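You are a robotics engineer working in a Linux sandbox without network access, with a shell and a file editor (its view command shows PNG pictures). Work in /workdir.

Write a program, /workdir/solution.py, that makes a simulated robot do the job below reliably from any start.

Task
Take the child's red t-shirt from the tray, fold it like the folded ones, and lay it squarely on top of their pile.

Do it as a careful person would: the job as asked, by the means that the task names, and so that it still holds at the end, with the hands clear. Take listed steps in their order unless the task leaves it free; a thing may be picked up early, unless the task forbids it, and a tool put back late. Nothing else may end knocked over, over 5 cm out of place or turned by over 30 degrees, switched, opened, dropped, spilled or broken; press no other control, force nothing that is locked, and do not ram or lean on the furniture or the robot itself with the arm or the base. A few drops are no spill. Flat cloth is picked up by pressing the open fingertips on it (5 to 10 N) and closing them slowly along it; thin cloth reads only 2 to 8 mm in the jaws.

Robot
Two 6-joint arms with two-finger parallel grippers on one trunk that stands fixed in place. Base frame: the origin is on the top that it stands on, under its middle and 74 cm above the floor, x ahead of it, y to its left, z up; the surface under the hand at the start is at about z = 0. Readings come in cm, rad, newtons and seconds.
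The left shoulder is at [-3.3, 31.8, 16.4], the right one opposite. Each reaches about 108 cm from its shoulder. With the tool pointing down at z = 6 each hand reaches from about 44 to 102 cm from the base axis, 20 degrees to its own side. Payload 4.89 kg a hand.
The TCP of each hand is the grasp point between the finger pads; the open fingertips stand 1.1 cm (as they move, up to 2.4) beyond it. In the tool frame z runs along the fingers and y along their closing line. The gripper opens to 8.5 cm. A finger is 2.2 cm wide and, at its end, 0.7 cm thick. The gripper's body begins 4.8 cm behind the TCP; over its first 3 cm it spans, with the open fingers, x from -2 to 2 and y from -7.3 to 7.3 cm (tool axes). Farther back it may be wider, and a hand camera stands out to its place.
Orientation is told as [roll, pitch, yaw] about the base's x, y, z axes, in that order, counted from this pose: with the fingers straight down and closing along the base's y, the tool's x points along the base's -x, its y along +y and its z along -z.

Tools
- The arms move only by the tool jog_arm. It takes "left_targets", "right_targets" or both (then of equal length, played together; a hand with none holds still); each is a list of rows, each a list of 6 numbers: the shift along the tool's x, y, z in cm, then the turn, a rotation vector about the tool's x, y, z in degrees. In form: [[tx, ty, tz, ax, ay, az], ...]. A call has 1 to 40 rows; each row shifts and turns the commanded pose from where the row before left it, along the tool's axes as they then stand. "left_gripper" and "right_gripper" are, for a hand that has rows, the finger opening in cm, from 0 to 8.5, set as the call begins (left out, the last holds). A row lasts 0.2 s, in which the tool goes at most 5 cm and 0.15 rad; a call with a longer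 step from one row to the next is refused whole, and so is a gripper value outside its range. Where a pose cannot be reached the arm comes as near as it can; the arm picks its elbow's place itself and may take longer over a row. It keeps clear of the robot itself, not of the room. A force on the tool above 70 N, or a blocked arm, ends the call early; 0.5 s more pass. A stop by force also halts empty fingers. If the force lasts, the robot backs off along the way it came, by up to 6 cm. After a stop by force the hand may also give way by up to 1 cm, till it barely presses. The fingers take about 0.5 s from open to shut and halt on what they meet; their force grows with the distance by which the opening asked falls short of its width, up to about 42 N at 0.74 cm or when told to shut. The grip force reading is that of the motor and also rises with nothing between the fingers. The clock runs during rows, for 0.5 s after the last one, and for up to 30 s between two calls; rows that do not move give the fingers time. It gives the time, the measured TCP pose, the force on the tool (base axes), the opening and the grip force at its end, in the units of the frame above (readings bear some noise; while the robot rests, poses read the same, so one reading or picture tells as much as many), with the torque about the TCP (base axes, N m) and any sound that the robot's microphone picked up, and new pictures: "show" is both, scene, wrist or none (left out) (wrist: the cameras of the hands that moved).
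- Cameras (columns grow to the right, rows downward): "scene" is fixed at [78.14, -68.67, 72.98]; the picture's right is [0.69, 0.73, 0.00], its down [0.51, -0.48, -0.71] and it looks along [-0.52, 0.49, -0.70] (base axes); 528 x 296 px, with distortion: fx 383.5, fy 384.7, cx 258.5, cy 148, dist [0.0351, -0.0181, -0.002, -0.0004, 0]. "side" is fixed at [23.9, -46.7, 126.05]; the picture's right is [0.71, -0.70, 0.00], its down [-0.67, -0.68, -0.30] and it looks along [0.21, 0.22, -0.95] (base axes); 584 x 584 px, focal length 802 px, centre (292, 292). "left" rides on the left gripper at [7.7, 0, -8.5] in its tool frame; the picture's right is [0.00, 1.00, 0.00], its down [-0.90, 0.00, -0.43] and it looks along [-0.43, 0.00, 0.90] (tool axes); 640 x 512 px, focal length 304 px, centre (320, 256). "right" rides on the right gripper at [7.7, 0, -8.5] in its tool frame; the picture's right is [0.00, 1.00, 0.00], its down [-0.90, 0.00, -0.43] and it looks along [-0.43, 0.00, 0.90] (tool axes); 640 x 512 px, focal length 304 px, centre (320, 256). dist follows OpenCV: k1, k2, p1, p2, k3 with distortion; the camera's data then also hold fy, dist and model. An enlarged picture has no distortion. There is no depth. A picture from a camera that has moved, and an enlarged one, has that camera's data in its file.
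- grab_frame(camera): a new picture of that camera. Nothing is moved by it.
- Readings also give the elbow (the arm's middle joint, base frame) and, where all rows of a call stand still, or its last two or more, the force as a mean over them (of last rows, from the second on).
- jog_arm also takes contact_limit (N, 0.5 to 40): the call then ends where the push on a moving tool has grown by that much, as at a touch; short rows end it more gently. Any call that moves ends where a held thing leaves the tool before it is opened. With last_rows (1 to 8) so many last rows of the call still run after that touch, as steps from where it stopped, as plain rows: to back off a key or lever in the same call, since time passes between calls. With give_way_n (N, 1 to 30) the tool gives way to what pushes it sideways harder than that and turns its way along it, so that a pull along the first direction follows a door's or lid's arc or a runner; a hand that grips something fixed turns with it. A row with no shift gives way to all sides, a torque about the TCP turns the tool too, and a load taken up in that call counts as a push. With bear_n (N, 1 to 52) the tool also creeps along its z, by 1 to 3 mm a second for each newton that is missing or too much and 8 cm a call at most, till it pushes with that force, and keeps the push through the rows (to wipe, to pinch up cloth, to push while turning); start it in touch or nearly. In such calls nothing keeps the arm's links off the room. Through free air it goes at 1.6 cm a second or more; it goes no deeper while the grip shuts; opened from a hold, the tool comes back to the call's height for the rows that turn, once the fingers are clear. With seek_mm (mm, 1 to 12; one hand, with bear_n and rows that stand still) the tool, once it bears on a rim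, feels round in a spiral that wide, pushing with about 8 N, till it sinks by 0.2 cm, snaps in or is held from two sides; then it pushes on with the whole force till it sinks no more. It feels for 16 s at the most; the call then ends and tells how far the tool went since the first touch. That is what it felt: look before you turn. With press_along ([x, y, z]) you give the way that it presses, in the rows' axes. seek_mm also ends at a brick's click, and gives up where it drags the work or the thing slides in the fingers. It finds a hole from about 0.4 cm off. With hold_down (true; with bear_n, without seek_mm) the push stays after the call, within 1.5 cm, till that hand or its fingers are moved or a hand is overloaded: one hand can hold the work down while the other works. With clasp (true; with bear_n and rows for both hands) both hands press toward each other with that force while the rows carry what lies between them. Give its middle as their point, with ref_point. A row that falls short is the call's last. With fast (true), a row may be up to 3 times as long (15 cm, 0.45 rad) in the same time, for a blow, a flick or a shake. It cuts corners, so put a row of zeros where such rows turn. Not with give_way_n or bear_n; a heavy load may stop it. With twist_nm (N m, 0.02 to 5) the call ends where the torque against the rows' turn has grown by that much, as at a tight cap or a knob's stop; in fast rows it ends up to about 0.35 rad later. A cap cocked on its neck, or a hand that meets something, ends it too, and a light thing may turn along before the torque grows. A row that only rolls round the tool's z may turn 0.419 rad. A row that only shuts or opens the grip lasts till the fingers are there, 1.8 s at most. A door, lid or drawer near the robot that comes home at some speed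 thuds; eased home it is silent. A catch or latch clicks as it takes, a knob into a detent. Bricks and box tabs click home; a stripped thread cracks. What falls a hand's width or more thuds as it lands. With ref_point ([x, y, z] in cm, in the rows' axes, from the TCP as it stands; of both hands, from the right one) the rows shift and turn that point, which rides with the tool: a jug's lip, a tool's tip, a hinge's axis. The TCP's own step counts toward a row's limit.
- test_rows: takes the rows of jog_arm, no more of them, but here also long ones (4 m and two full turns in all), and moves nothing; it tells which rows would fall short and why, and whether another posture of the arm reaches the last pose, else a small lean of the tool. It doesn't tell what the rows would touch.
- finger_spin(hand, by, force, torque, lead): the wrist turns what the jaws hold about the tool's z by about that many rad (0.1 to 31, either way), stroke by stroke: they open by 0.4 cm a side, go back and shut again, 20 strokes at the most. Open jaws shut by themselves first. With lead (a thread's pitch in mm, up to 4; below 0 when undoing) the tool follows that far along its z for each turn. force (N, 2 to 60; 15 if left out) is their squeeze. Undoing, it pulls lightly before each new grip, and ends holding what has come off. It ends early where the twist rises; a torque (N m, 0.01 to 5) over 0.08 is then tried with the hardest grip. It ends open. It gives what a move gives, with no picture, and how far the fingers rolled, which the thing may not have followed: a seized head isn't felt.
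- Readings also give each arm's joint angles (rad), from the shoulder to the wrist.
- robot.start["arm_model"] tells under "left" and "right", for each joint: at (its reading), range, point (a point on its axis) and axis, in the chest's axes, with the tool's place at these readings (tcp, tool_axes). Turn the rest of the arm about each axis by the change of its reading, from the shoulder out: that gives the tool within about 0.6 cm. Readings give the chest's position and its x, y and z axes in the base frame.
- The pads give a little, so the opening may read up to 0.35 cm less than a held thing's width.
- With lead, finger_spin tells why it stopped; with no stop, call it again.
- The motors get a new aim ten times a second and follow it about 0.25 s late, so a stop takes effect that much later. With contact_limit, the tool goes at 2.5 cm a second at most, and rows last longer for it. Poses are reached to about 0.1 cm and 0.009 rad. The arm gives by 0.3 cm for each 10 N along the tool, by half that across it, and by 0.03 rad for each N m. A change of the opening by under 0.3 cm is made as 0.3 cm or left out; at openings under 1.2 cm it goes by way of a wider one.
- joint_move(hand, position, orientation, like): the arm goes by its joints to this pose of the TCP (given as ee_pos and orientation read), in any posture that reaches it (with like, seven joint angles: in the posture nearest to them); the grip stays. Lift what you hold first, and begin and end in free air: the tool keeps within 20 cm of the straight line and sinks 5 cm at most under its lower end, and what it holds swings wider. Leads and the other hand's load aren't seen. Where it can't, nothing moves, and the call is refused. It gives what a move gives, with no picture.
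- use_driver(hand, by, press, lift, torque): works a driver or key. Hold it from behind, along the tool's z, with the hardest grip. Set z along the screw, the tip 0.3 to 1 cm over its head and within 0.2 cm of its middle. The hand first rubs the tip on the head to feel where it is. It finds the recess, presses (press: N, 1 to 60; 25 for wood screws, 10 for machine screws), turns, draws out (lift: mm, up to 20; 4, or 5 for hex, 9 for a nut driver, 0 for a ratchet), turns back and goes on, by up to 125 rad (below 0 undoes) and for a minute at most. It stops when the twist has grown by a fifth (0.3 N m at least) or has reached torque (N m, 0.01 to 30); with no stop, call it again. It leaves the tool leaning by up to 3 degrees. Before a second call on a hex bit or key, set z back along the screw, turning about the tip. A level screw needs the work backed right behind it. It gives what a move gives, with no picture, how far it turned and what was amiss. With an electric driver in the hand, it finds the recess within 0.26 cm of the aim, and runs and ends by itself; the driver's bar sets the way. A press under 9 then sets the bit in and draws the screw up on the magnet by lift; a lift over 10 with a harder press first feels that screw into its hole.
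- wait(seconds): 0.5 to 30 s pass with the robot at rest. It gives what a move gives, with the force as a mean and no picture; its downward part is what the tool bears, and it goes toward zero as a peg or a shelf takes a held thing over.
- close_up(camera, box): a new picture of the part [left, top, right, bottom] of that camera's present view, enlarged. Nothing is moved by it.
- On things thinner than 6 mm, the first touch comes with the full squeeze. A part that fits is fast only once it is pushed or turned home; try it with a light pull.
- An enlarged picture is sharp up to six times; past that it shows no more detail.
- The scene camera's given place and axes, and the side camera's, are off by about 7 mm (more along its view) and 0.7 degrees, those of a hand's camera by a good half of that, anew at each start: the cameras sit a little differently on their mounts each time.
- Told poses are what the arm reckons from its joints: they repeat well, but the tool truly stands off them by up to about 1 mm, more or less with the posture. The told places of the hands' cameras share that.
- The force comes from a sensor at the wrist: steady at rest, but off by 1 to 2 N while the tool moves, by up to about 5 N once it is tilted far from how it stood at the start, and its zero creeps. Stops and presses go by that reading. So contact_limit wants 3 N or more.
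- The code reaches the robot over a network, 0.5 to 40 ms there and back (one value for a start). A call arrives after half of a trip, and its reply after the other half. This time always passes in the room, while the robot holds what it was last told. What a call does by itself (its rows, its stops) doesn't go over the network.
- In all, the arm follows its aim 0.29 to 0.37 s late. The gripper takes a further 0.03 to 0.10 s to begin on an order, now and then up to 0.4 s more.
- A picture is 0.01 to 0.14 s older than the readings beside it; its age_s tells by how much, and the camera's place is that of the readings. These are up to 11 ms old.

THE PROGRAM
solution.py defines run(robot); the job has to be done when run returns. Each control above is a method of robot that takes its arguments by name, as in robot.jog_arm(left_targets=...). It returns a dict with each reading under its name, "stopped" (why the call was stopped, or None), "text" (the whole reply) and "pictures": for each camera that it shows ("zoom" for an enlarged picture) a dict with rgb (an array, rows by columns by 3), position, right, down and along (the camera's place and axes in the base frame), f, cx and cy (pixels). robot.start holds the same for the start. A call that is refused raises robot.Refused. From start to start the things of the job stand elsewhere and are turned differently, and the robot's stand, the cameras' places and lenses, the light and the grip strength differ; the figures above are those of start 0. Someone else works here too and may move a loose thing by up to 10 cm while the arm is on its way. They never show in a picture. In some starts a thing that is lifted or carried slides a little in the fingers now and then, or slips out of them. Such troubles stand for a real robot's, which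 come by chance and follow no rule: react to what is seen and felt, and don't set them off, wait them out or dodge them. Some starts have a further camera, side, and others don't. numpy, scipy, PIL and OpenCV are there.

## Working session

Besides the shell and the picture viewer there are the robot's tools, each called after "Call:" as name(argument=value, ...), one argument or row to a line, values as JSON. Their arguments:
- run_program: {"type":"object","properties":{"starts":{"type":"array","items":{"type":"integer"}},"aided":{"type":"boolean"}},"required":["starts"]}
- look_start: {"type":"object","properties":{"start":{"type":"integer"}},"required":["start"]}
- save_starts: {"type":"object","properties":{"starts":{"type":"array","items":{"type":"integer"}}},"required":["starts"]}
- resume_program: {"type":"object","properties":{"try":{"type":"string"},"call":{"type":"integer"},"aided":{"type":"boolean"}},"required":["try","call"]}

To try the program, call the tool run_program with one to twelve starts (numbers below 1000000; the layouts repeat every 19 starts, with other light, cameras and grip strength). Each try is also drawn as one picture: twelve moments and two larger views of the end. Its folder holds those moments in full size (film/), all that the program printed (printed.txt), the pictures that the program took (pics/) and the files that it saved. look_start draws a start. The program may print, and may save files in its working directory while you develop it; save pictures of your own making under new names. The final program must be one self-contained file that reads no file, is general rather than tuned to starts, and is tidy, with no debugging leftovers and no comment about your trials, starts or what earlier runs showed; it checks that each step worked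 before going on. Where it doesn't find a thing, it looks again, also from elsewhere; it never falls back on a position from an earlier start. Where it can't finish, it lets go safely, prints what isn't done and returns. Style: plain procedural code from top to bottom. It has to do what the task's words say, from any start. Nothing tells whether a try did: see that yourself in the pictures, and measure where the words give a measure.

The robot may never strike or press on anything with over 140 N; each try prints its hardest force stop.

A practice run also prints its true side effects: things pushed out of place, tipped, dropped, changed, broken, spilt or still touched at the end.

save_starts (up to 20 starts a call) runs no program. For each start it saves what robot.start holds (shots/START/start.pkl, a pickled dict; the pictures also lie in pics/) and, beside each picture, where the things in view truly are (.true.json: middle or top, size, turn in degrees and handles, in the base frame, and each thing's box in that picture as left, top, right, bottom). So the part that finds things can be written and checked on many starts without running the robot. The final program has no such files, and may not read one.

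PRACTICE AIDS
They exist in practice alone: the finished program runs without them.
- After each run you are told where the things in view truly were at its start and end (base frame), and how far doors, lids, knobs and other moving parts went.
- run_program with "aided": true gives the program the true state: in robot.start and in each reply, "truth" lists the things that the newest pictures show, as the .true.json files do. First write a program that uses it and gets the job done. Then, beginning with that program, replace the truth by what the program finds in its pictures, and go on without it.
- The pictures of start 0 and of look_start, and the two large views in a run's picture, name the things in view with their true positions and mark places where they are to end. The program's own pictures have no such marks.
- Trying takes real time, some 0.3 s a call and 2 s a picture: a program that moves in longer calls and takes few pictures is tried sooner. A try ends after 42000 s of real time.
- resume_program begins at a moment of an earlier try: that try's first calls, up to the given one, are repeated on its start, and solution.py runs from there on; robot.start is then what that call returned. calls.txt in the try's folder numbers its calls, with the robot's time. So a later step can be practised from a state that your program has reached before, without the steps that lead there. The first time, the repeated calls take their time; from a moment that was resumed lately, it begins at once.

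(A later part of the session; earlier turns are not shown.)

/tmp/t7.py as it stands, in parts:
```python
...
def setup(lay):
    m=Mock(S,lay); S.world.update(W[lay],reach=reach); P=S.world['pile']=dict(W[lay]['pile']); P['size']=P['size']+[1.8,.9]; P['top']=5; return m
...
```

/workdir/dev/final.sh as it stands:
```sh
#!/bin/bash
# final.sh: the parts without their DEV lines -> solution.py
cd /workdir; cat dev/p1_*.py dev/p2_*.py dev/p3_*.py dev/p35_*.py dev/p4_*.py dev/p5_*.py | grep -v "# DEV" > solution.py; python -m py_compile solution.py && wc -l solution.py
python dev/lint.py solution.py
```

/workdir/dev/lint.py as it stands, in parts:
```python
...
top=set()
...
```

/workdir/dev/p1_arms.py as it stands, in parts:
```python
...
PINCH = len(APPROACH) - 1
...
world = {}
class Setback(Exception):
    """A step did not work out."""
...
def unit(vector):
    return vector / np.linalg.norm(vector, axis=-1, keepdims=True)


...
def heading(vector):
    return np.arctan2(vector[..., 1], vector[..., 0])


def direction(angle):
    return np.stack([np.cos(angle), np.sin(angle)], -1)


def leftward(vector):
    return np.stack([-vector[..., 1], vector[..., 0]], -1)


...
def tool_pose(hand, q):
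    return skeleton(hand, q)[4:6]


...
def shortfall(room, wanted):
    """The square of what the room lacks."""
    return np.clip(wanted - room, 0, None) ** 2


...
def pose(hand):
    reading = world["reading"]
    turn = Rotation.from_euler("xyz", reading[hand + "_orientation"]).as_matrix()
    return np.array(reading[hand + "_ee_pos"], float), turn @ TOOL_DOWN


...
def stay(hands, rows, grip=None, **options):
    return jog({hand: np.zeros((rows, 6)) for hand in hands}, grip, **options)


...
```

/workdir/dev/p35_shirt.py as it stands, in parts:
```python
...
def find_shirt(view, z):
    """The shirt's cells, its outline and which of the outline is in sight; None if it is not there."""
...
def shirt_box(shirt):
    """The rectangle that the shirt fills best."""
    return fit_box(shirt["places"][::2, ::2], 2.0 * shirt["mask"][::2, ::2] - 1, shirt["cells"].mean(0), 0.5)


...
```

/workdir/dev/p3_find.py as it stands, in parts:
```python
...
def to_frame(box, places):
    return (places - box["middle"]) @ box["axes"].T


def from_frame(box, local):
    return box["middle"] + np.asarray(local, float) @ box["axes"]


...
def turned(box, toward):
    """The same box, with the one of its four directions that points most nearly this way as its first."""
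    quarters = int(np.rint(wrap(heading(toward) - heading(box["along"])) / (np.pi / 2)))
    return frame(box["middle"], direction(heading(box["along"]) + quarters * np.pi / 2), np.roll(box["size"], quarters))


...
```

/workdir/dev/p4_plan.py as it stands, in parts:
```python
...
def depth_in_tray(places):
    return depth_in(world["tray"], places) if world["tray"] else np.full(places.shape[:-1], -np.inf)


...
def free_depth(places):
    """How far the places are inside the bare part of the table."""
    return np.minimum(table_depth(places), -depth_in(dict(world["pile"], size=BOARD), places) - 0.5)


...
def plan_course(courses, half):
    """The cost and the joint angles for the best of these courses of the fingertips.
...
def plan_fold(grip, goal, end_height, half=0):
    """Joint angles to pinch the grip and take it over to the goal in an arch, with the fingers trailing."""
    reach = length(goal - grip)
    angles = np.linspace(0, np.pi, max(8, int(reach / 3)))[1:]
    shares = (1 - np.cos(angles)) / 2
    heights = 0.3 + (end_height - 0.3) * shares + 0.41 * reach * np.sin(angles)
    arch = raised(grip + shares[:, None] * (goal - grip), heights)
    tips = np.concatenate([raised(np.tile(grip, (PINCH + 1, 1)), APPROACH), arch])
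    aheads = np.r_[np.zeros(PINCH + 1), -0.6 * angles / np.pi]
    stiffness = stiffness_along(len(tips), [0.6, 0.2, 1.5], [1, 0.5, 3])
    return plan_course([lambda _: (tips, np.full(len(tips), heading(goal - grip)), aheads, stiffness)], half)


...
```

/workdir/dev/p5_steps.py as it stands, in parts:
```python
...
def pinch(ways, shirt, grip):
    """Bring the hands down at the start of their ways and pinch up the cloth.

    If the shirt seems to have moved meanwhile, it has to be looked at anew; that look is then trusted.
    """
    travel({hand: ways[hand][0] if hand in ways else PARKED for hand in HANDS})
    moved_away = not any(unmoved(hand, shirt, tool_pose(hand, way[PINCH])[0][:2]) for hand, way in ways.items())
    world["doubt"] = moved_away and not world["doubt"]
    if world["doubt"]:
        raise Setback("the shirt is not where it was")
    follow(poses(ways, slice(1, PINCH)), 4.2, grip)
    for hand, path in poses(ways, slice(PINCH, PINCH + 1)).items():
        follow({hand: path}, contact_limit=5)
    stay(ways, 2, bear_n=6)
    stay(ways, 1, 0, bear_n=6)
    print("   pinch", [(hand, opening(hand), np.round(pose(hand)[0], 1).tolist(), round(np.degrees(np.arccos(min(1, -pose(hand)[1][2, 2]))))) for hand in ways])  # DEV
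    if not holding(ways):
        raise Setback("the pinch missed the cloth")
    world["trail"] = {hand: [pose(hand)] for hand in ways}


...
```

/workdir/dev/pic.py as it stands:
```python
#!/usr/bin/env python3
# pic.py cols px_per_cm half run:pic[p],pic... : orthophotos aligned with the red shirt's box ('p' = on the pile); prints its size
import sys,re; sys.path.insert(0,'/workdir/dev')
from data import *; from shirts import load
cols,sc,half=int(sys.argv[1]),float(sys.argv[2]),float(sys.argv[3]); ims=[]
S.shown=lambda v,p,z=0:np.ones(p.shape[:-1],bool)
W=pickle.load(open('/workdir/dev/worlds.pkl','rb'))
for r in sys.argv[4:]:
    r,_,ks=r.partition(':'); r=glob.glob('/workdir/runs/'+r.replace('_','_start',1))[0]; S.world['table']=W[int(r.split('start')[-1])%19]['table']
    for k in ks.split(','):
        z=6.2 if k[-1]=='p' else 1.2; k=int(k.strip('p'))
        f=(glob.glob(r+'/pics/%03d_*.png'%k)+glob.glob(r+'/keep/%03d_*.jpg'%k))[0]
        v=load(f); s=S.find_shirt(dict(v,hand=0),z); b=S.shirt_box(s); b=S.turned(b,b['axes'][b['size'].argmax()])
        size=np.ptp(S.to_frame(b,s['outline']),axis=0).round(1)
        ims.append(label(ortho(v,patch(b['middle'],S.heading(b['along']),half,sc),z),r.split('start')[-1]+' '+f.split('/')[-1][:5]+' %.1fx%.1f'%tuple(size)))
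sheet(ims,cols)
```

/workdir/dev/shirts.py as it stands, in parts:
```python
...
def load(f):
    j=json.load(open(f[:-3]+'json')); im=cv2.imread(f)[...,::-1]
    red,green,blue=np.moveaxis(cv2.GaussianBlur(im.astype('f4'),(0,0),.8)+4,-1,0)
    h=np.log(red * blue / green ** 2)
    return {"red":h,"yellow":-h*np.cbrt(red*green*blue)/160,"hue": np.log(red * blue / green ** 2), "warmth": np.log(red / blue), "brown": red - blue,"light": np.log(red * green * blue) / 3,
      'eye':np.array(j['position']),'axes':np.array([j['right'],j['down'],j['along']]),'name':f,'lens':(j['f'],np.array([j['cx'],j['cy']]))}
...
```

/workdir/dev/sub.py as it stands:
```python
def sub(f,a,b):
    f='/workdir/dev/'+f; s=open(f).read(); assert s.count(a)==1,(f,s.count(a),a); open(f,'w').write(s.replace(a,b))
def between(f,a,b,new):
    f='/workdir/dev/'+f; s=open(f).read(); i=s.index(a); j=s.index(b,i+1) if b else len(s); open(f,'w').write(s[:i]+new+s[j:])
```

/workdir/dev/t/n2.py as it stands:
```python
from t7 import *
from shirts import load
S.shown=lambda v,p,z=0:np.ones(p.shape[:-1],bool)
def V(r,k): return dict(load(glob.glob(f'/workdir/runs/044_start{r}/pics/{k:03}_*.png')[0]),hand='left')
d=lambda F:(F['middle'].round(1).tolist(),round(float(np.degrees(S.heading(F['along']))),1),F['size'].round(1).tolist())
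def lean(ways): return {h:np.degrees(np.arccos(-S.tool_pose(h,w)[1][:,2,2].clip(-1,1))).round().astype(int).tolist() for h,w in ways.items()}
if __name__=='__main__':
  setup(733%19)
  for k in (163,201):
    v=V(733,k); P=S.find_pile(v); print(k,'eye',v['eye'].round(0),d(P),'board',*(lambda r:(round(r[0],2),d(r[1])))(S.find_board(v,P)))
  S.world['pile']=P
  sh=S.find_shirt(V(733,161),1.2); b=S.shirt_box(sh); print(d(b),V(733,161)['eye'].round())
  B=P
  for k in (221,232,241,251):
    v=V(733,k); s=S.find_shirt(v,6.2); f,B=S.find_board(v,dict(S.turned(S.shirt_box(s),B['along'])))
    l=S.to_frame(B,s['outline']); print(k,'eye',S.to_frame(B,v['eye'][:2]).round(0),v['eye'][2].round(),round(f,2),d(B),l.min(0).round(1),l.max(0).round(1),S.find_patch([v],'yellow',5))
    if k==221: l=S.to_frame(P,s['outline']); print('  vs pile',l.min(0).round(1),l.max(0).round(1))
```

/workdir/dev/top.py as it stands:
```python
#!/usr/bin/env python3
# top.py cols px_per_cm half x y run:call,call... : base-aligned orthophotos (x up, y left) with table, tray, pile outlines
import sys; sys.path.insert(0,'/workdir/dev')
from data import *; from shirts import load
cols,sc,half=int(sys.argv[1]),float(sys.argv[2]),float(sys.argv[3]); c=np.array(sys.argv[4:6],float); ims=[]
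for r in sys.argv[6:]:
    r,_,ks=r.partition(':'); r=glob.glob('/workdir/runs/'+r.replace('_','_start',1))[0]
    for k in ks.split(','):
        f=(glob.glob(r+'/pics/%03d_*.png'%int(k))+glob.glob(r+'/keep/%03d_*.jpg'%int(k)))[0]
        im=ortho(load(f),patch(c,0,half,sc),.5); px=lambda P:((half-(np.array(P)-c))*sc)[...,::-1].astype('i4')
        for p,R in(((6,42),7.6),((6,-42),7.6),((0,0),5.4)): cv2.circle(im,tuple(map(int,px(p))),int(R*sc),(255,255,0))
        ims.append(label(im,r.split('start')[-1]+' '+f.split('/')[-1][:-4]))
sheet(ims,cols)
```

```bash
cd /workdir; for d in runs/045_*; do echo $d $(ls $d/pics | grep png | sed 's/.png//; s/_left/l/; s/_right/r/' | tail -n +14 | head -60 | tr '\n' ' '); done; a=""; for s in 747 752 740 738 735; do k=$(ls runs/045_start$s/pics | grep png | tail -2 | cut -c1-3 | sed 's/$/p/' | paste -sd,); a="$a 045_$s:$k"; done; python dev/pic.py 5 8.5 19 $a
```

```text
runs/045_start735 031r 036l 056l 063l 075l 079l 091l 092_zoom 096l 106l 108l 118l 120l 130l 134r 144r 149l 160l 162l 164l 175l 186l 196l 206l 215l 225l 235l 244l 254l 266r 279l 280l 285l 297r 309l 318l 329l 338l 348l 359l
runs/045_start738 031r 036l 056l 063l 075l 079l 092l 093_zoom 097l 107l 109l 119l 121l 131l 135r 145r 150l 161l 163l 165l 166l 178l 187l 197l 207l 208l 212l 225l 237l 248l 258l
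runs/045_start740 049l 053l 067l 070r 071_zoom 075l 085l 088l 098l 100l 110l 114r 124r 126r 129r 138r 142l 153r 158r 160r 161r 171r 183l 192l 194l 198l 211r 222l 232l 241l
runs/045_start746 051r 055l 069l 071l 072_zoom 076r 087r 089r 094l 104l 106l 117l 121r 131r 134r 144r 146r 150l 159l 163l 174l 178l 189l 191l 193l 195l 197r 201l 215l 220l 232r 237r 240l 252l 257l 270r 274l 290r 294r 299r 304l 315r 319l 330l 332r 334l 339r 342l 354l 357l 368l 371l 383l 384_zoom 387l 391l 394l 403l 405r 408l
runs/045_start747 031r 036l 056r 062l 074l 076r 080l 092r 093_zoom 098l 108l 110l 120l 123l 132l 135l 144l 148l 159l 161l 162l 174l 185l 195l 208r 221l 233r 244r 256l 266l 268l 272l 274l 275l 285l 287l 291l 304r 308l 320r 331l 343l
runs/045_start752 031r 036l 056l 063l 075l 078l 091l 092_zoom 096l 106l 109l 118l 121l 130l 134r 144r 149l 160l 162l 164l 176l 185l 195l 204l 214l 215l 218l 231l 243l 254l 264l
```

View /tmp/m.png

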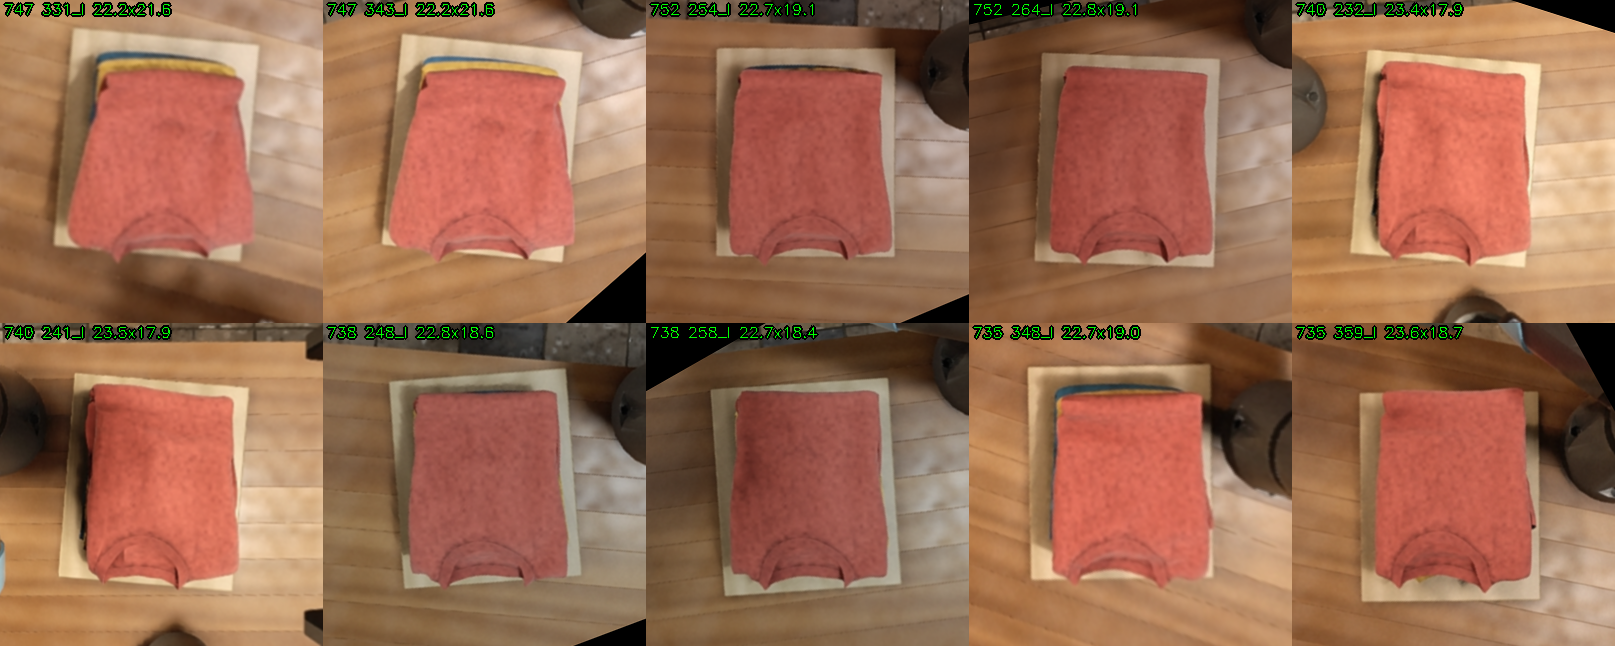

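View /workdir/runs/045_start746/film.png

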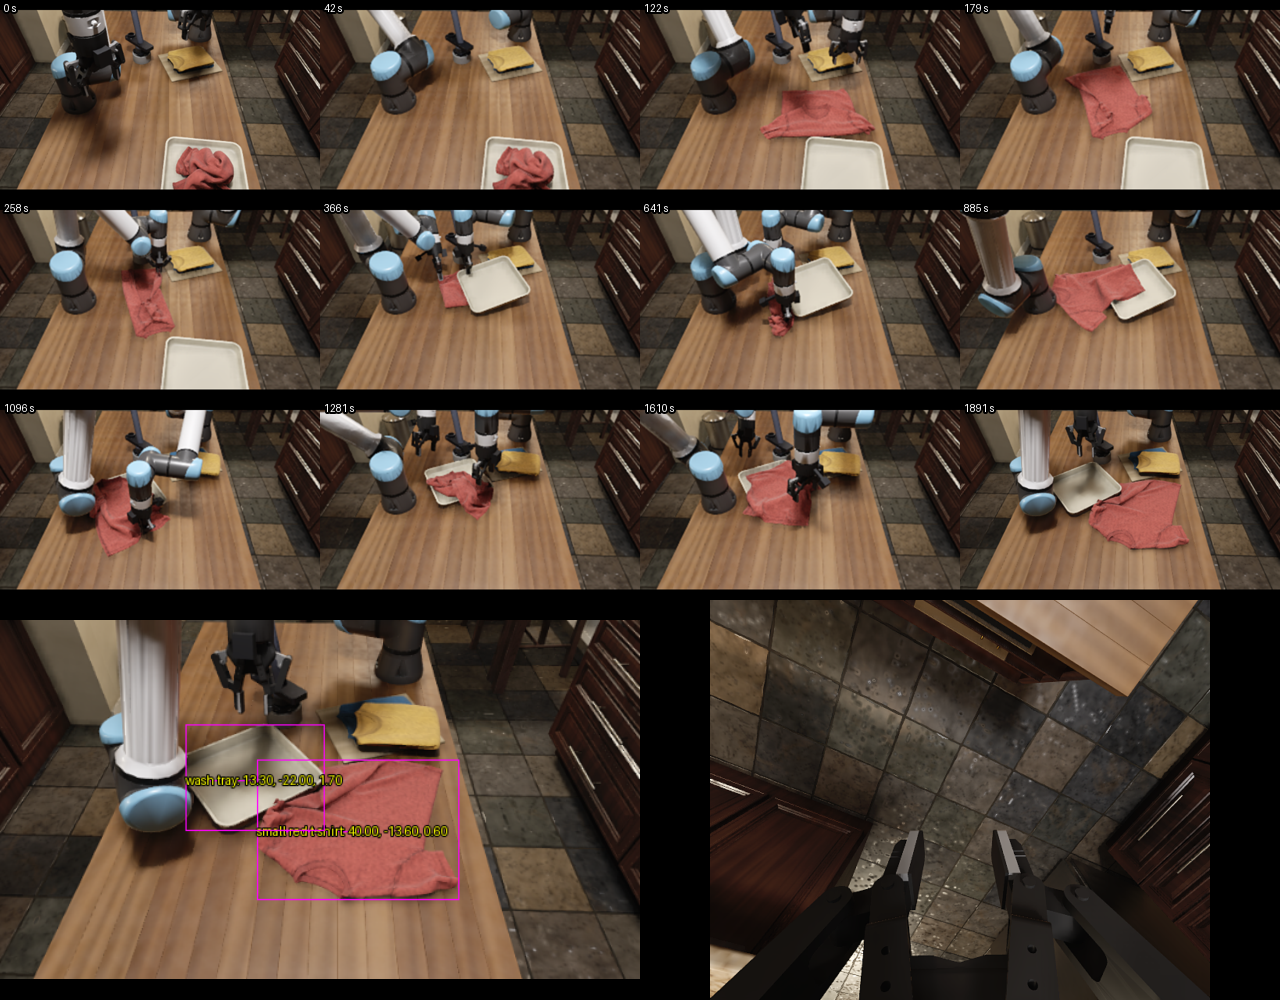

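```bash
cd /workdir; python dev/top.py 4 5 40 42 -20 045_746:69,131,144,146,150,159,163,174; sed -n 100,150p runs/045_start746/calls.txt | paste -sd' ' | sed 's/ s jog_arm/j/g; s/ s grab_frame/G/g'; grep -h "pinch \[" runs/04*/log.txt runs/03[89]*/log.txt | grep -o "[0-9.]*\], [0-9]*)" | cut -d']' -f1 | sort -n | uniq -c | paste -sd' '
```

```text
100 257.8j 101 260.1j 102 261.1j 103 262.6j 104 265.1j 105 265.2G 106 275.6j 107 275.6G 108 276.9j 109 279.1j 110 280.1j 111 285.8j 112 288.0j 113 289.1j 114 290.6j 115 293.0j 116 293.0G 117 294.7j 118 294.7G 119 303.9j 120 308.9j 121 308.9G 122 310.5j 123 312.0j 124 314.1j 125 315.2j 126 317.4j 127 319.6j 128 321.4j 129 323.8j 130 323.8G 131 326.9j 132 328.0j 133 328.0G 134 329.3j 135 331.4j 136 333.5j 137 334.6j 138 336.3j 139 337.4j 140 338.6j 141 339.7j 142 341.4j 143 344.1j 144 344.1G 145 347.0j 146 348.5j 147 348.5G 148 349.9j 149 352.0j 150 354.1j
     13 2.4       6 2.5     149 2.6      68 2.7     128 2.8      29 2.9      35 3.0      18 3.1      24 3.2      27 3.3      16 3.4       3 3.5       1 3.7       1 5.2       1 5.6       2 7.3       1 7.5       3 7.7       2 7.8       6 8.0       2 8.2       1 8.3       1 8.4       1 8.6
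```

View /tmp/m.png

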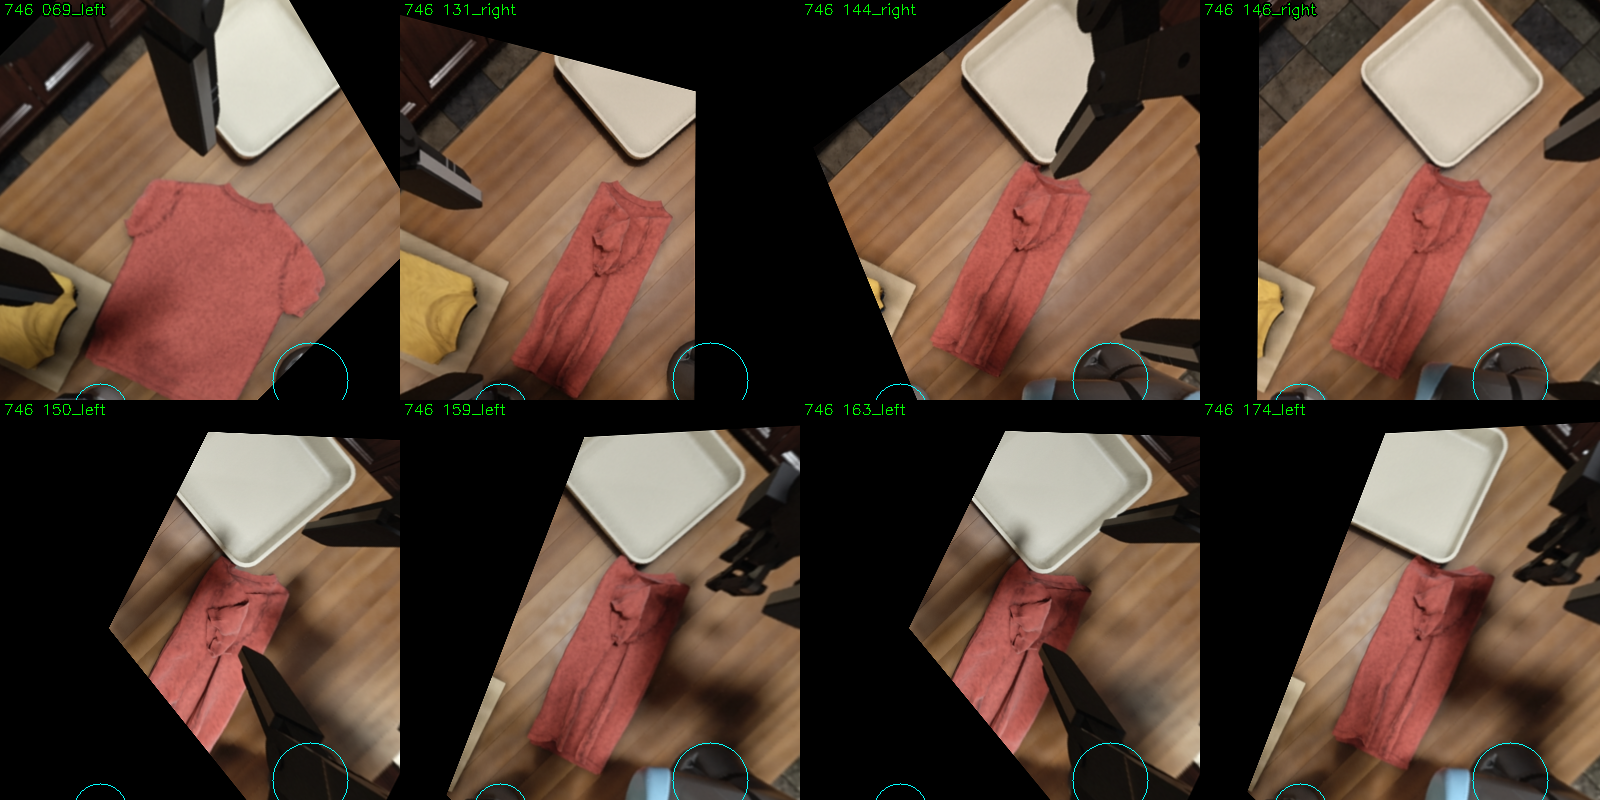

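```bash
cd /workdir/dev; cat > /tmp/e1.py <<'EOF'
from sub import *
f='p4_plan.py'
sub(f,'''    """Joint angles to pinch the grip and take it over to the goal in an arch, with the fingers trailing."""
''','''    """The cost and the joint angles to pinch the grip and take it over to the goal in an arch, the fingers trailing.

    With a half, both hands pinch that far to the grip's sides, where they need room beside the tray's rim.
    """
''')
sub(f,'''    return plan_course([lambda _: (tips, np.full(len(tips), heading(goal - grip)), aheads, stiffness)], half)
''','''    cost, ways = plan_course([lambda _: (tips, np.full(len(tips), heading(goal - grip)), aheads, stiffness)], half)
    room = -depth_in_tray(grip + np.outer((half, -half), leftward(unit(goal - grip)))).max() if half else np.inf
    return cost + 30 * shortfall(room, 4), ways
''')
f='p5_steps.py'
sub(f,'''    stay(ways, 2, bear_n=6)
''','''    stay(ways, 2, bear_n=6)
    if any(pose(hand)[0][2] > tool_pose(hand, way[PINCH])[0][2] + 1.7 for hand, way in ways.items()):
        raise Setback("the fingers came down on something higher than the cloth")
''')
EOF
PYTHONPATH=. python /tmp/e1.py; cd ..; dev/final.sh; grep -h -A1 "pinch \[.*, 5\.[26]\]" runs/04*/log.txt runs/03[89]*/log.txt | cut -c1-160; cat > dev/t/n6.py <<'EOF'
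from n2 import *
V=lambda k:dict(load(glob.glob(f'/workdir/runs/045_start746/pics/{k:03}_*.png')[0]),hand='left')
setup(5); k=int(sys.argv[1]); print(d(S.world['tray']))
sh=S.find_shirt(V(k),.5); along=S.unit(np.array([-.9,.42])); strip=S.turned(S.shirt_box(sh),along); along=strip['along']
v,u=S.to_frame(strip,sh['outline']).T; top=u[v<v.min()+5]; middle,half=(top.min()+top.max())/2,np.ptp(top)/2-1.5
g=max(v[np.abs(u-middle-s*half)<.6].min() for s in(1,-1))+1.2; cr=v.min()+22.6; grip,goal=S.from_frame(strip,[(g,middle),(2*cr-g,0)])
room=lambda s:(-S.depth_in_tray(grip+s+np.outer((half,-half),S.leftward(along)))).round(1)
c=S.plan_fold(grip,goal,2.4,half)[0]; print(k,grip.round(1),goal.round(1),round(half,1),'cost',c,room(0))
for qu in range(4):
  for way in(5,9):
    out=S.direction(S.heading(along)+qu*np.pi/2); print('  ',qu,way,'free',S.free_depth(sh['outline']+way*out).min().round(1),room(way*out),round(S.plan_fold(grip+way*out,goal+way*out,2.4,half)[0],1))
EOF
cd dev/t; python n6.py 131 > /tmp/a.txt & cd /workdir/dev/t; python n6.py 146; wait; cat /tmp/a.txt
```

```text
1748 solution.py
unused top: set()
745.2 8803    pinch [('right', 0.0, [51.2, -24.0, 5.6], 0)]
745.2 8803 Trying again, because the pinch missed the cloth.
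--
495.1 6046    pinch [('left', 0.73, [19.0, 2.7, 5.2], 15), ('right', 0.73, [13.4, -3.7, 3.2], 0)]
495.1 6046    apart 8.0 0.1
([66.9, -29.4], 130.0, [26.5, 26.5])
146 [ 45.6 -30.9] [  9.5 -13. ] 6.4 cost 152.58844207398386 [10.   1.9]
   0 5 free 2.1 [12.1  6.5] 90.0
   0 9 free -1.9 [14.5 10.3] inf
   1 5 free 1.8 [14.5  2.8] 68.3
   1 9 free 1.5 [18.2  6.4] 39.5
   2 5 free -4.1 [ 7.9 -2.6] 1352.6
   2 9 free -6.4 [ 6.3 -5.5] 2716.8
   3 5 free 0.4 [5.4 4. ] 16.4
   3 9 free -1.1 [1.8 5.6] 160.2
([66.9, -29.4], 130.0, [26.5, 26.5])
131 [ 41.6 -27.1] [ 5.4 -8.7] 6.5 cost inf [10.9  7.3]
   0 5 free -2.7 [14.4 11.9] inf
   0 9 free -6.7 [17.7 15.8] inf
   1 5 free 3.0 [15.3  6.3] 57.6
   1 9 free 2.8 [18.9  7.9] 37.8
   2 5 free 0.2 [8.7 2.7] 66.4
   2 9 free -3.3 [ 7.1 -1. ] 745.7
   3 5 free 0.9 [7.4 9.3] 46.0
   3 9 free -3.1 [ 6.2 10.8] 83.0
```

```bash
cd /workdir; cp solution.py dev/old/final046.py; grep -c "DEV\|open(" solution.py
```

```text
0
```

Call:
run_program(
  starts=[734,736,737,739,741],
)

```text
start 734: the program ran to its end; ended at 315 s after 133 calls; force stops 0; side effects: none; picture: runs/046_start734/film.png
truly, at the start (base frame, cm): small red t-shirt middle [53.3, -47.0, 3.9], its own corners (two of the hem, then the upper outer ends) [[57.8, -48.3, 0.7], [54.2, -46.1, 0.5], [51.8, -38.6, 0.5], [51.3, -57.2, 0.5]], the middle of its top edge [47.9, -46.3, 1.1], 21% lying open; wash tray middle [52.7, -47.5, 1.6], turned 68.0 degrees; folded t-shirt middle [53.4, 23.5, 3.9], turned 65.0 degrees; folded t-shirt middle [54.0, 23.7, 1.8], turned 62.0 degrees; linen board middle [53.7, 23.9, 0.4], turned 63.0 degrees
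truly, at the end (base frame, cm): small red t-shirt middle [53.9, 23.9, 6.3], its own corners (two of the hem, then the upper outer ends) [[45.4, 25.4, 5.9], [49.1, 30.1, 5.8], [55.2, 29.7, 6.3], [48.0, 21.2, 6.6]], the middle of its top edge [43.4, 28.7, 5.0], 28% lying open; folded t-shirt middle [53.4, 23.5, 3.9], turned 65.0 degrees; folded t-shirt middle [54.0, 23.7, 1.8], turned 62.0 degrees; linen board middle [53.7, 23.9, 0.4], turned 63.0 degrees
The shirt lies on the pile, 23.0 by 19.2 cm and within 1.1 cm of its edges.

start 736: the program ran to its end; ended at 618 s after 236 calls; force stops 0; side effects: none; picture: runs/046_start736/film.png
truly, at the start (base frame, cm): small red t-shirt middle [28.4, 0.5, 3.9], its own corners (two of the hem, then the upper outer ends) [[30.2, 4.7, 0.7], [27.6, 1.5, 0.5], [19.8, 0.1, 0.5], [38.2, -2.9, 0.5]], the middle of its top edge [27.0, -4.9, 1.1], 21% lying open; wash tray middle [28.8, -0.2, 1.6], turned 150.0 degrees
truly, at the end (base frame, cm): small red t-shirt middle [-20.6, 47.4, 6.3], its own corners (two of the hem, then the upper outer ends) [[-22.9, 38.2, 6.1], [-25.5, 40.5, 6.1], [-23.3, 49.3, 6.0], [-20.3, 44.8, 6.4]], the middle of its top edge [-26.1, 38.0, 5.4], 26% lying open; folded t-shirt middle [-20.3, 48.1, 3.9], turned 152.0 degrees; folded t-shirt middle [-20.7, 48.2, 1.8], turned 150.0 degrees; linen board middle [-20.7, 48.4, 0.4], turned 151.0 degrees
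The shirt lies on the pile, 22.3 by 18.6 cm and within 2.2 cm of its edges.

start 737: the program ran to its end; ended at 311 s after 130 calls; force stops 0; side effects: none; picture: runs/046_start737/film.png
truly, at the start (base frame, cm): small red t-shirt middle [36.0, -50.9, 3.9], its own corners (two of the hem, then the upper outer ends) [[40.5, -52.1, 0.7], [36.9, -49.9, 0.5], [34.6, -42.4, 0.5], [33.9, -61.0, 0.5]], the middle of its top edge [30.5, -50.1, 1.1], 20% lying open; folded t-shirt middle [36.7, 18.6, 3.9], turned 60.0 degrees; folded t-shirt middle [37.4, 18.8, 1.8], turned 58.0 degrees; linen board middle [37.0, 18.9, 0.4], turned 59.0 degrees; wash tray middle [35.4, -51.3, 1.6], turned 67.0 degrees
truly, at the end (base frame, cm): small red t-shirt middle [36.6, 18.6, 6.3], its own corners (two of the hem, then the upper outer ends) [[27.9, 21.0, 6.5], [30.6, 25.4, 6.3], [38.0, 25.2, 6.5], [32.3, 11.3, 6.4]], the middle of its top edge [27.4, 24.0, 5.1], 27% lying open; folded t-shirt middle [36.7, 18.6, 3.9], turned 60.0 degrees; folded t-shirt middle [37.4, 18.8, 1.8], turned 58.0 degrees; linen board middle [37.0, 18.9, 0.4], turned 59.0 degrees
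The shirt lies on the pile, 21.9 by 19.8 cm and within 1.1 cm of its edges.

start 739: the program ran to its end; ended at 318 s after 129 calls; force stops 0; side effects: none; picture: runs/046_start739/film.png
truly, at the start (base frame, cm): small red t-shirt middle [57.1, -46.1, 3.9], its own corners (two of the hem, then the upper outer ends) [[61.4, -44.3, 0.7], [57.2, -44.8, 0.5], [50.7, -40.4, 0.5], [61.7, -55.4, 0.5]], the middle of its top edge [52.3, -48.9, 1.1], 21% lying open; wash tray middle [56.9, -46.8, 1.6], turned 105.0 degrees; folded t-shirt middle [54.5, 16.6, 3.9], turned 67.0 degrees; folded t-shirt middle [55.0, 16.9, 1.8], turned 65.0 degrees; linen board middle [54.8, 17.0, 0.4], turned 66.0 degrees
truly, at the end (base frame, cm): small red t-shirt middle [54.4, 16.5, 6.3], its own corners (two of the hem, then the upper outer ends) [[45.9, 15.6, 6.1], [48.5, 21.7, 6.0], [54.2, 22.0, 6.7], [51.1, 17.5, 7.6]], the middle of its top edge [45.0, 21.4, 5.1], 27% lying open; folded t-shirt middle [54.5, 16.6, 3.9], turned 67.0 degrees; folded t-shirt middle [55.0, 16.9, 1.8], turned 65.0 degrees; linen board middle [54.8, 17.0, 0.4], turned 66.0 degrees
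The shirt lies on the pile, 21.8 by 19.3 cm and within 1.2 cm of its edges.

start 741: the program ran to its end; ended at 302 s after 130 calls; force stops 0; side effects: none; picture: runs/046_start741/film.png
truly, at the start (base frame, cm): small red t-shirt middle [54.9, -38.4, 3.9], its own corners (two of the hem, then the upper outer ends) [[59.6, -38.5, 0.7], [55.6, -37.2, 0.5], [51.5, -30.5, 0.5], [55.4, -48.7, 0.5]], the middle of its top edge [49.5, -38.9, 1.1], 20% lying open; wash tray middle [54.5, -38.9, 1.6], turned 81.0 degrees
truly, at the end (base frame, cm): small red t-shirt middle [53.1, 36.7, 6.3], its own corners (two of the hem, then the upper outer ends) [[43.6, 35.2, 6.0], [45.0, 42.1, 6.6], [56.6, 42.7, 5.8], [49.0, 36.8, 5.8]], the middle of its top edge [43.1, 39.3, 5.6], 27% lying open; folded t-shirt middle [53.0, 36.0, 3.9], turned 82.0 degrees; folded t-shirt middle [53.3, 37.5, 1.8], turned 80.0 degrees; linen board middle [53.2, 36.5, 0.4], turned 81.0 degrees
The shirt lies on the pile, 22.1 by 20.2 cm and within 1.3 cm of its edges.
```

```bash
cd /workdir; a=""; for s in 734 737 739 741; do a="$a 046_$s:$(ls runs/046_start$s/pics | grep png | tail -1 | cut -c1-3)p"; done; a="$a 046_736:$(ls runs/046_start736/pics | grep png | tail -4 | cut -c1-3 | sed 's/$/p/' | paste -sd,)"; python dev/pic.py 4 10 19 $a; cmp solution.py dev/old/final046.py && python dev/lint.py solution.py; grep -n "print(" solution.py
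```

```text
unused top: set()
1321:        print(f"Trying again, because {setback}.")
1704:    print(f"The shirt lies on the pile, {long:.1f} by {wide:.1f} cm and within {off:.1f} cm of its edges.")
1727:            print(f"Starting over, because {setback}.")
1748:        print(f"Not done: {world['undone']}, because {setback}.")
```

View /tmp/m.png

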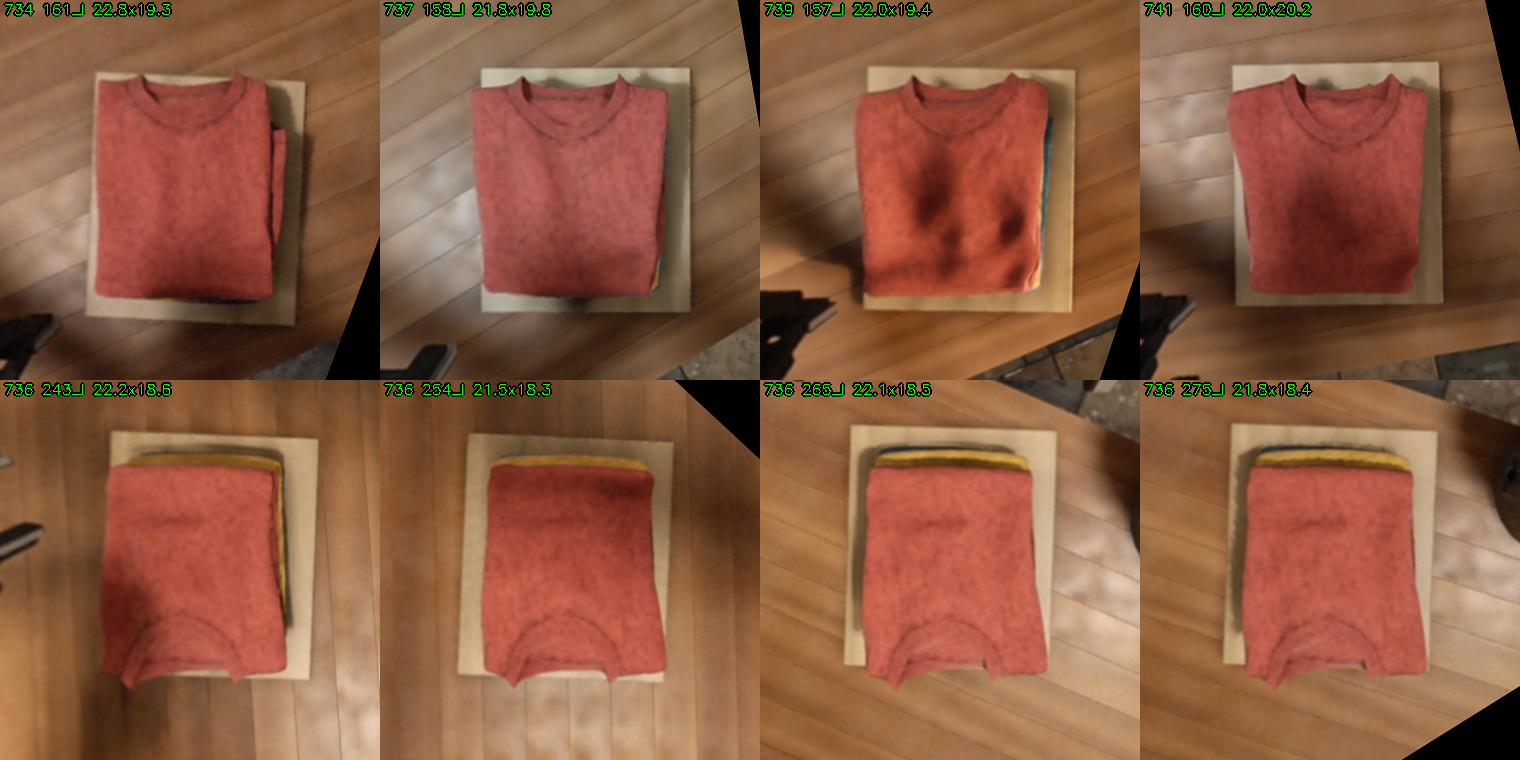

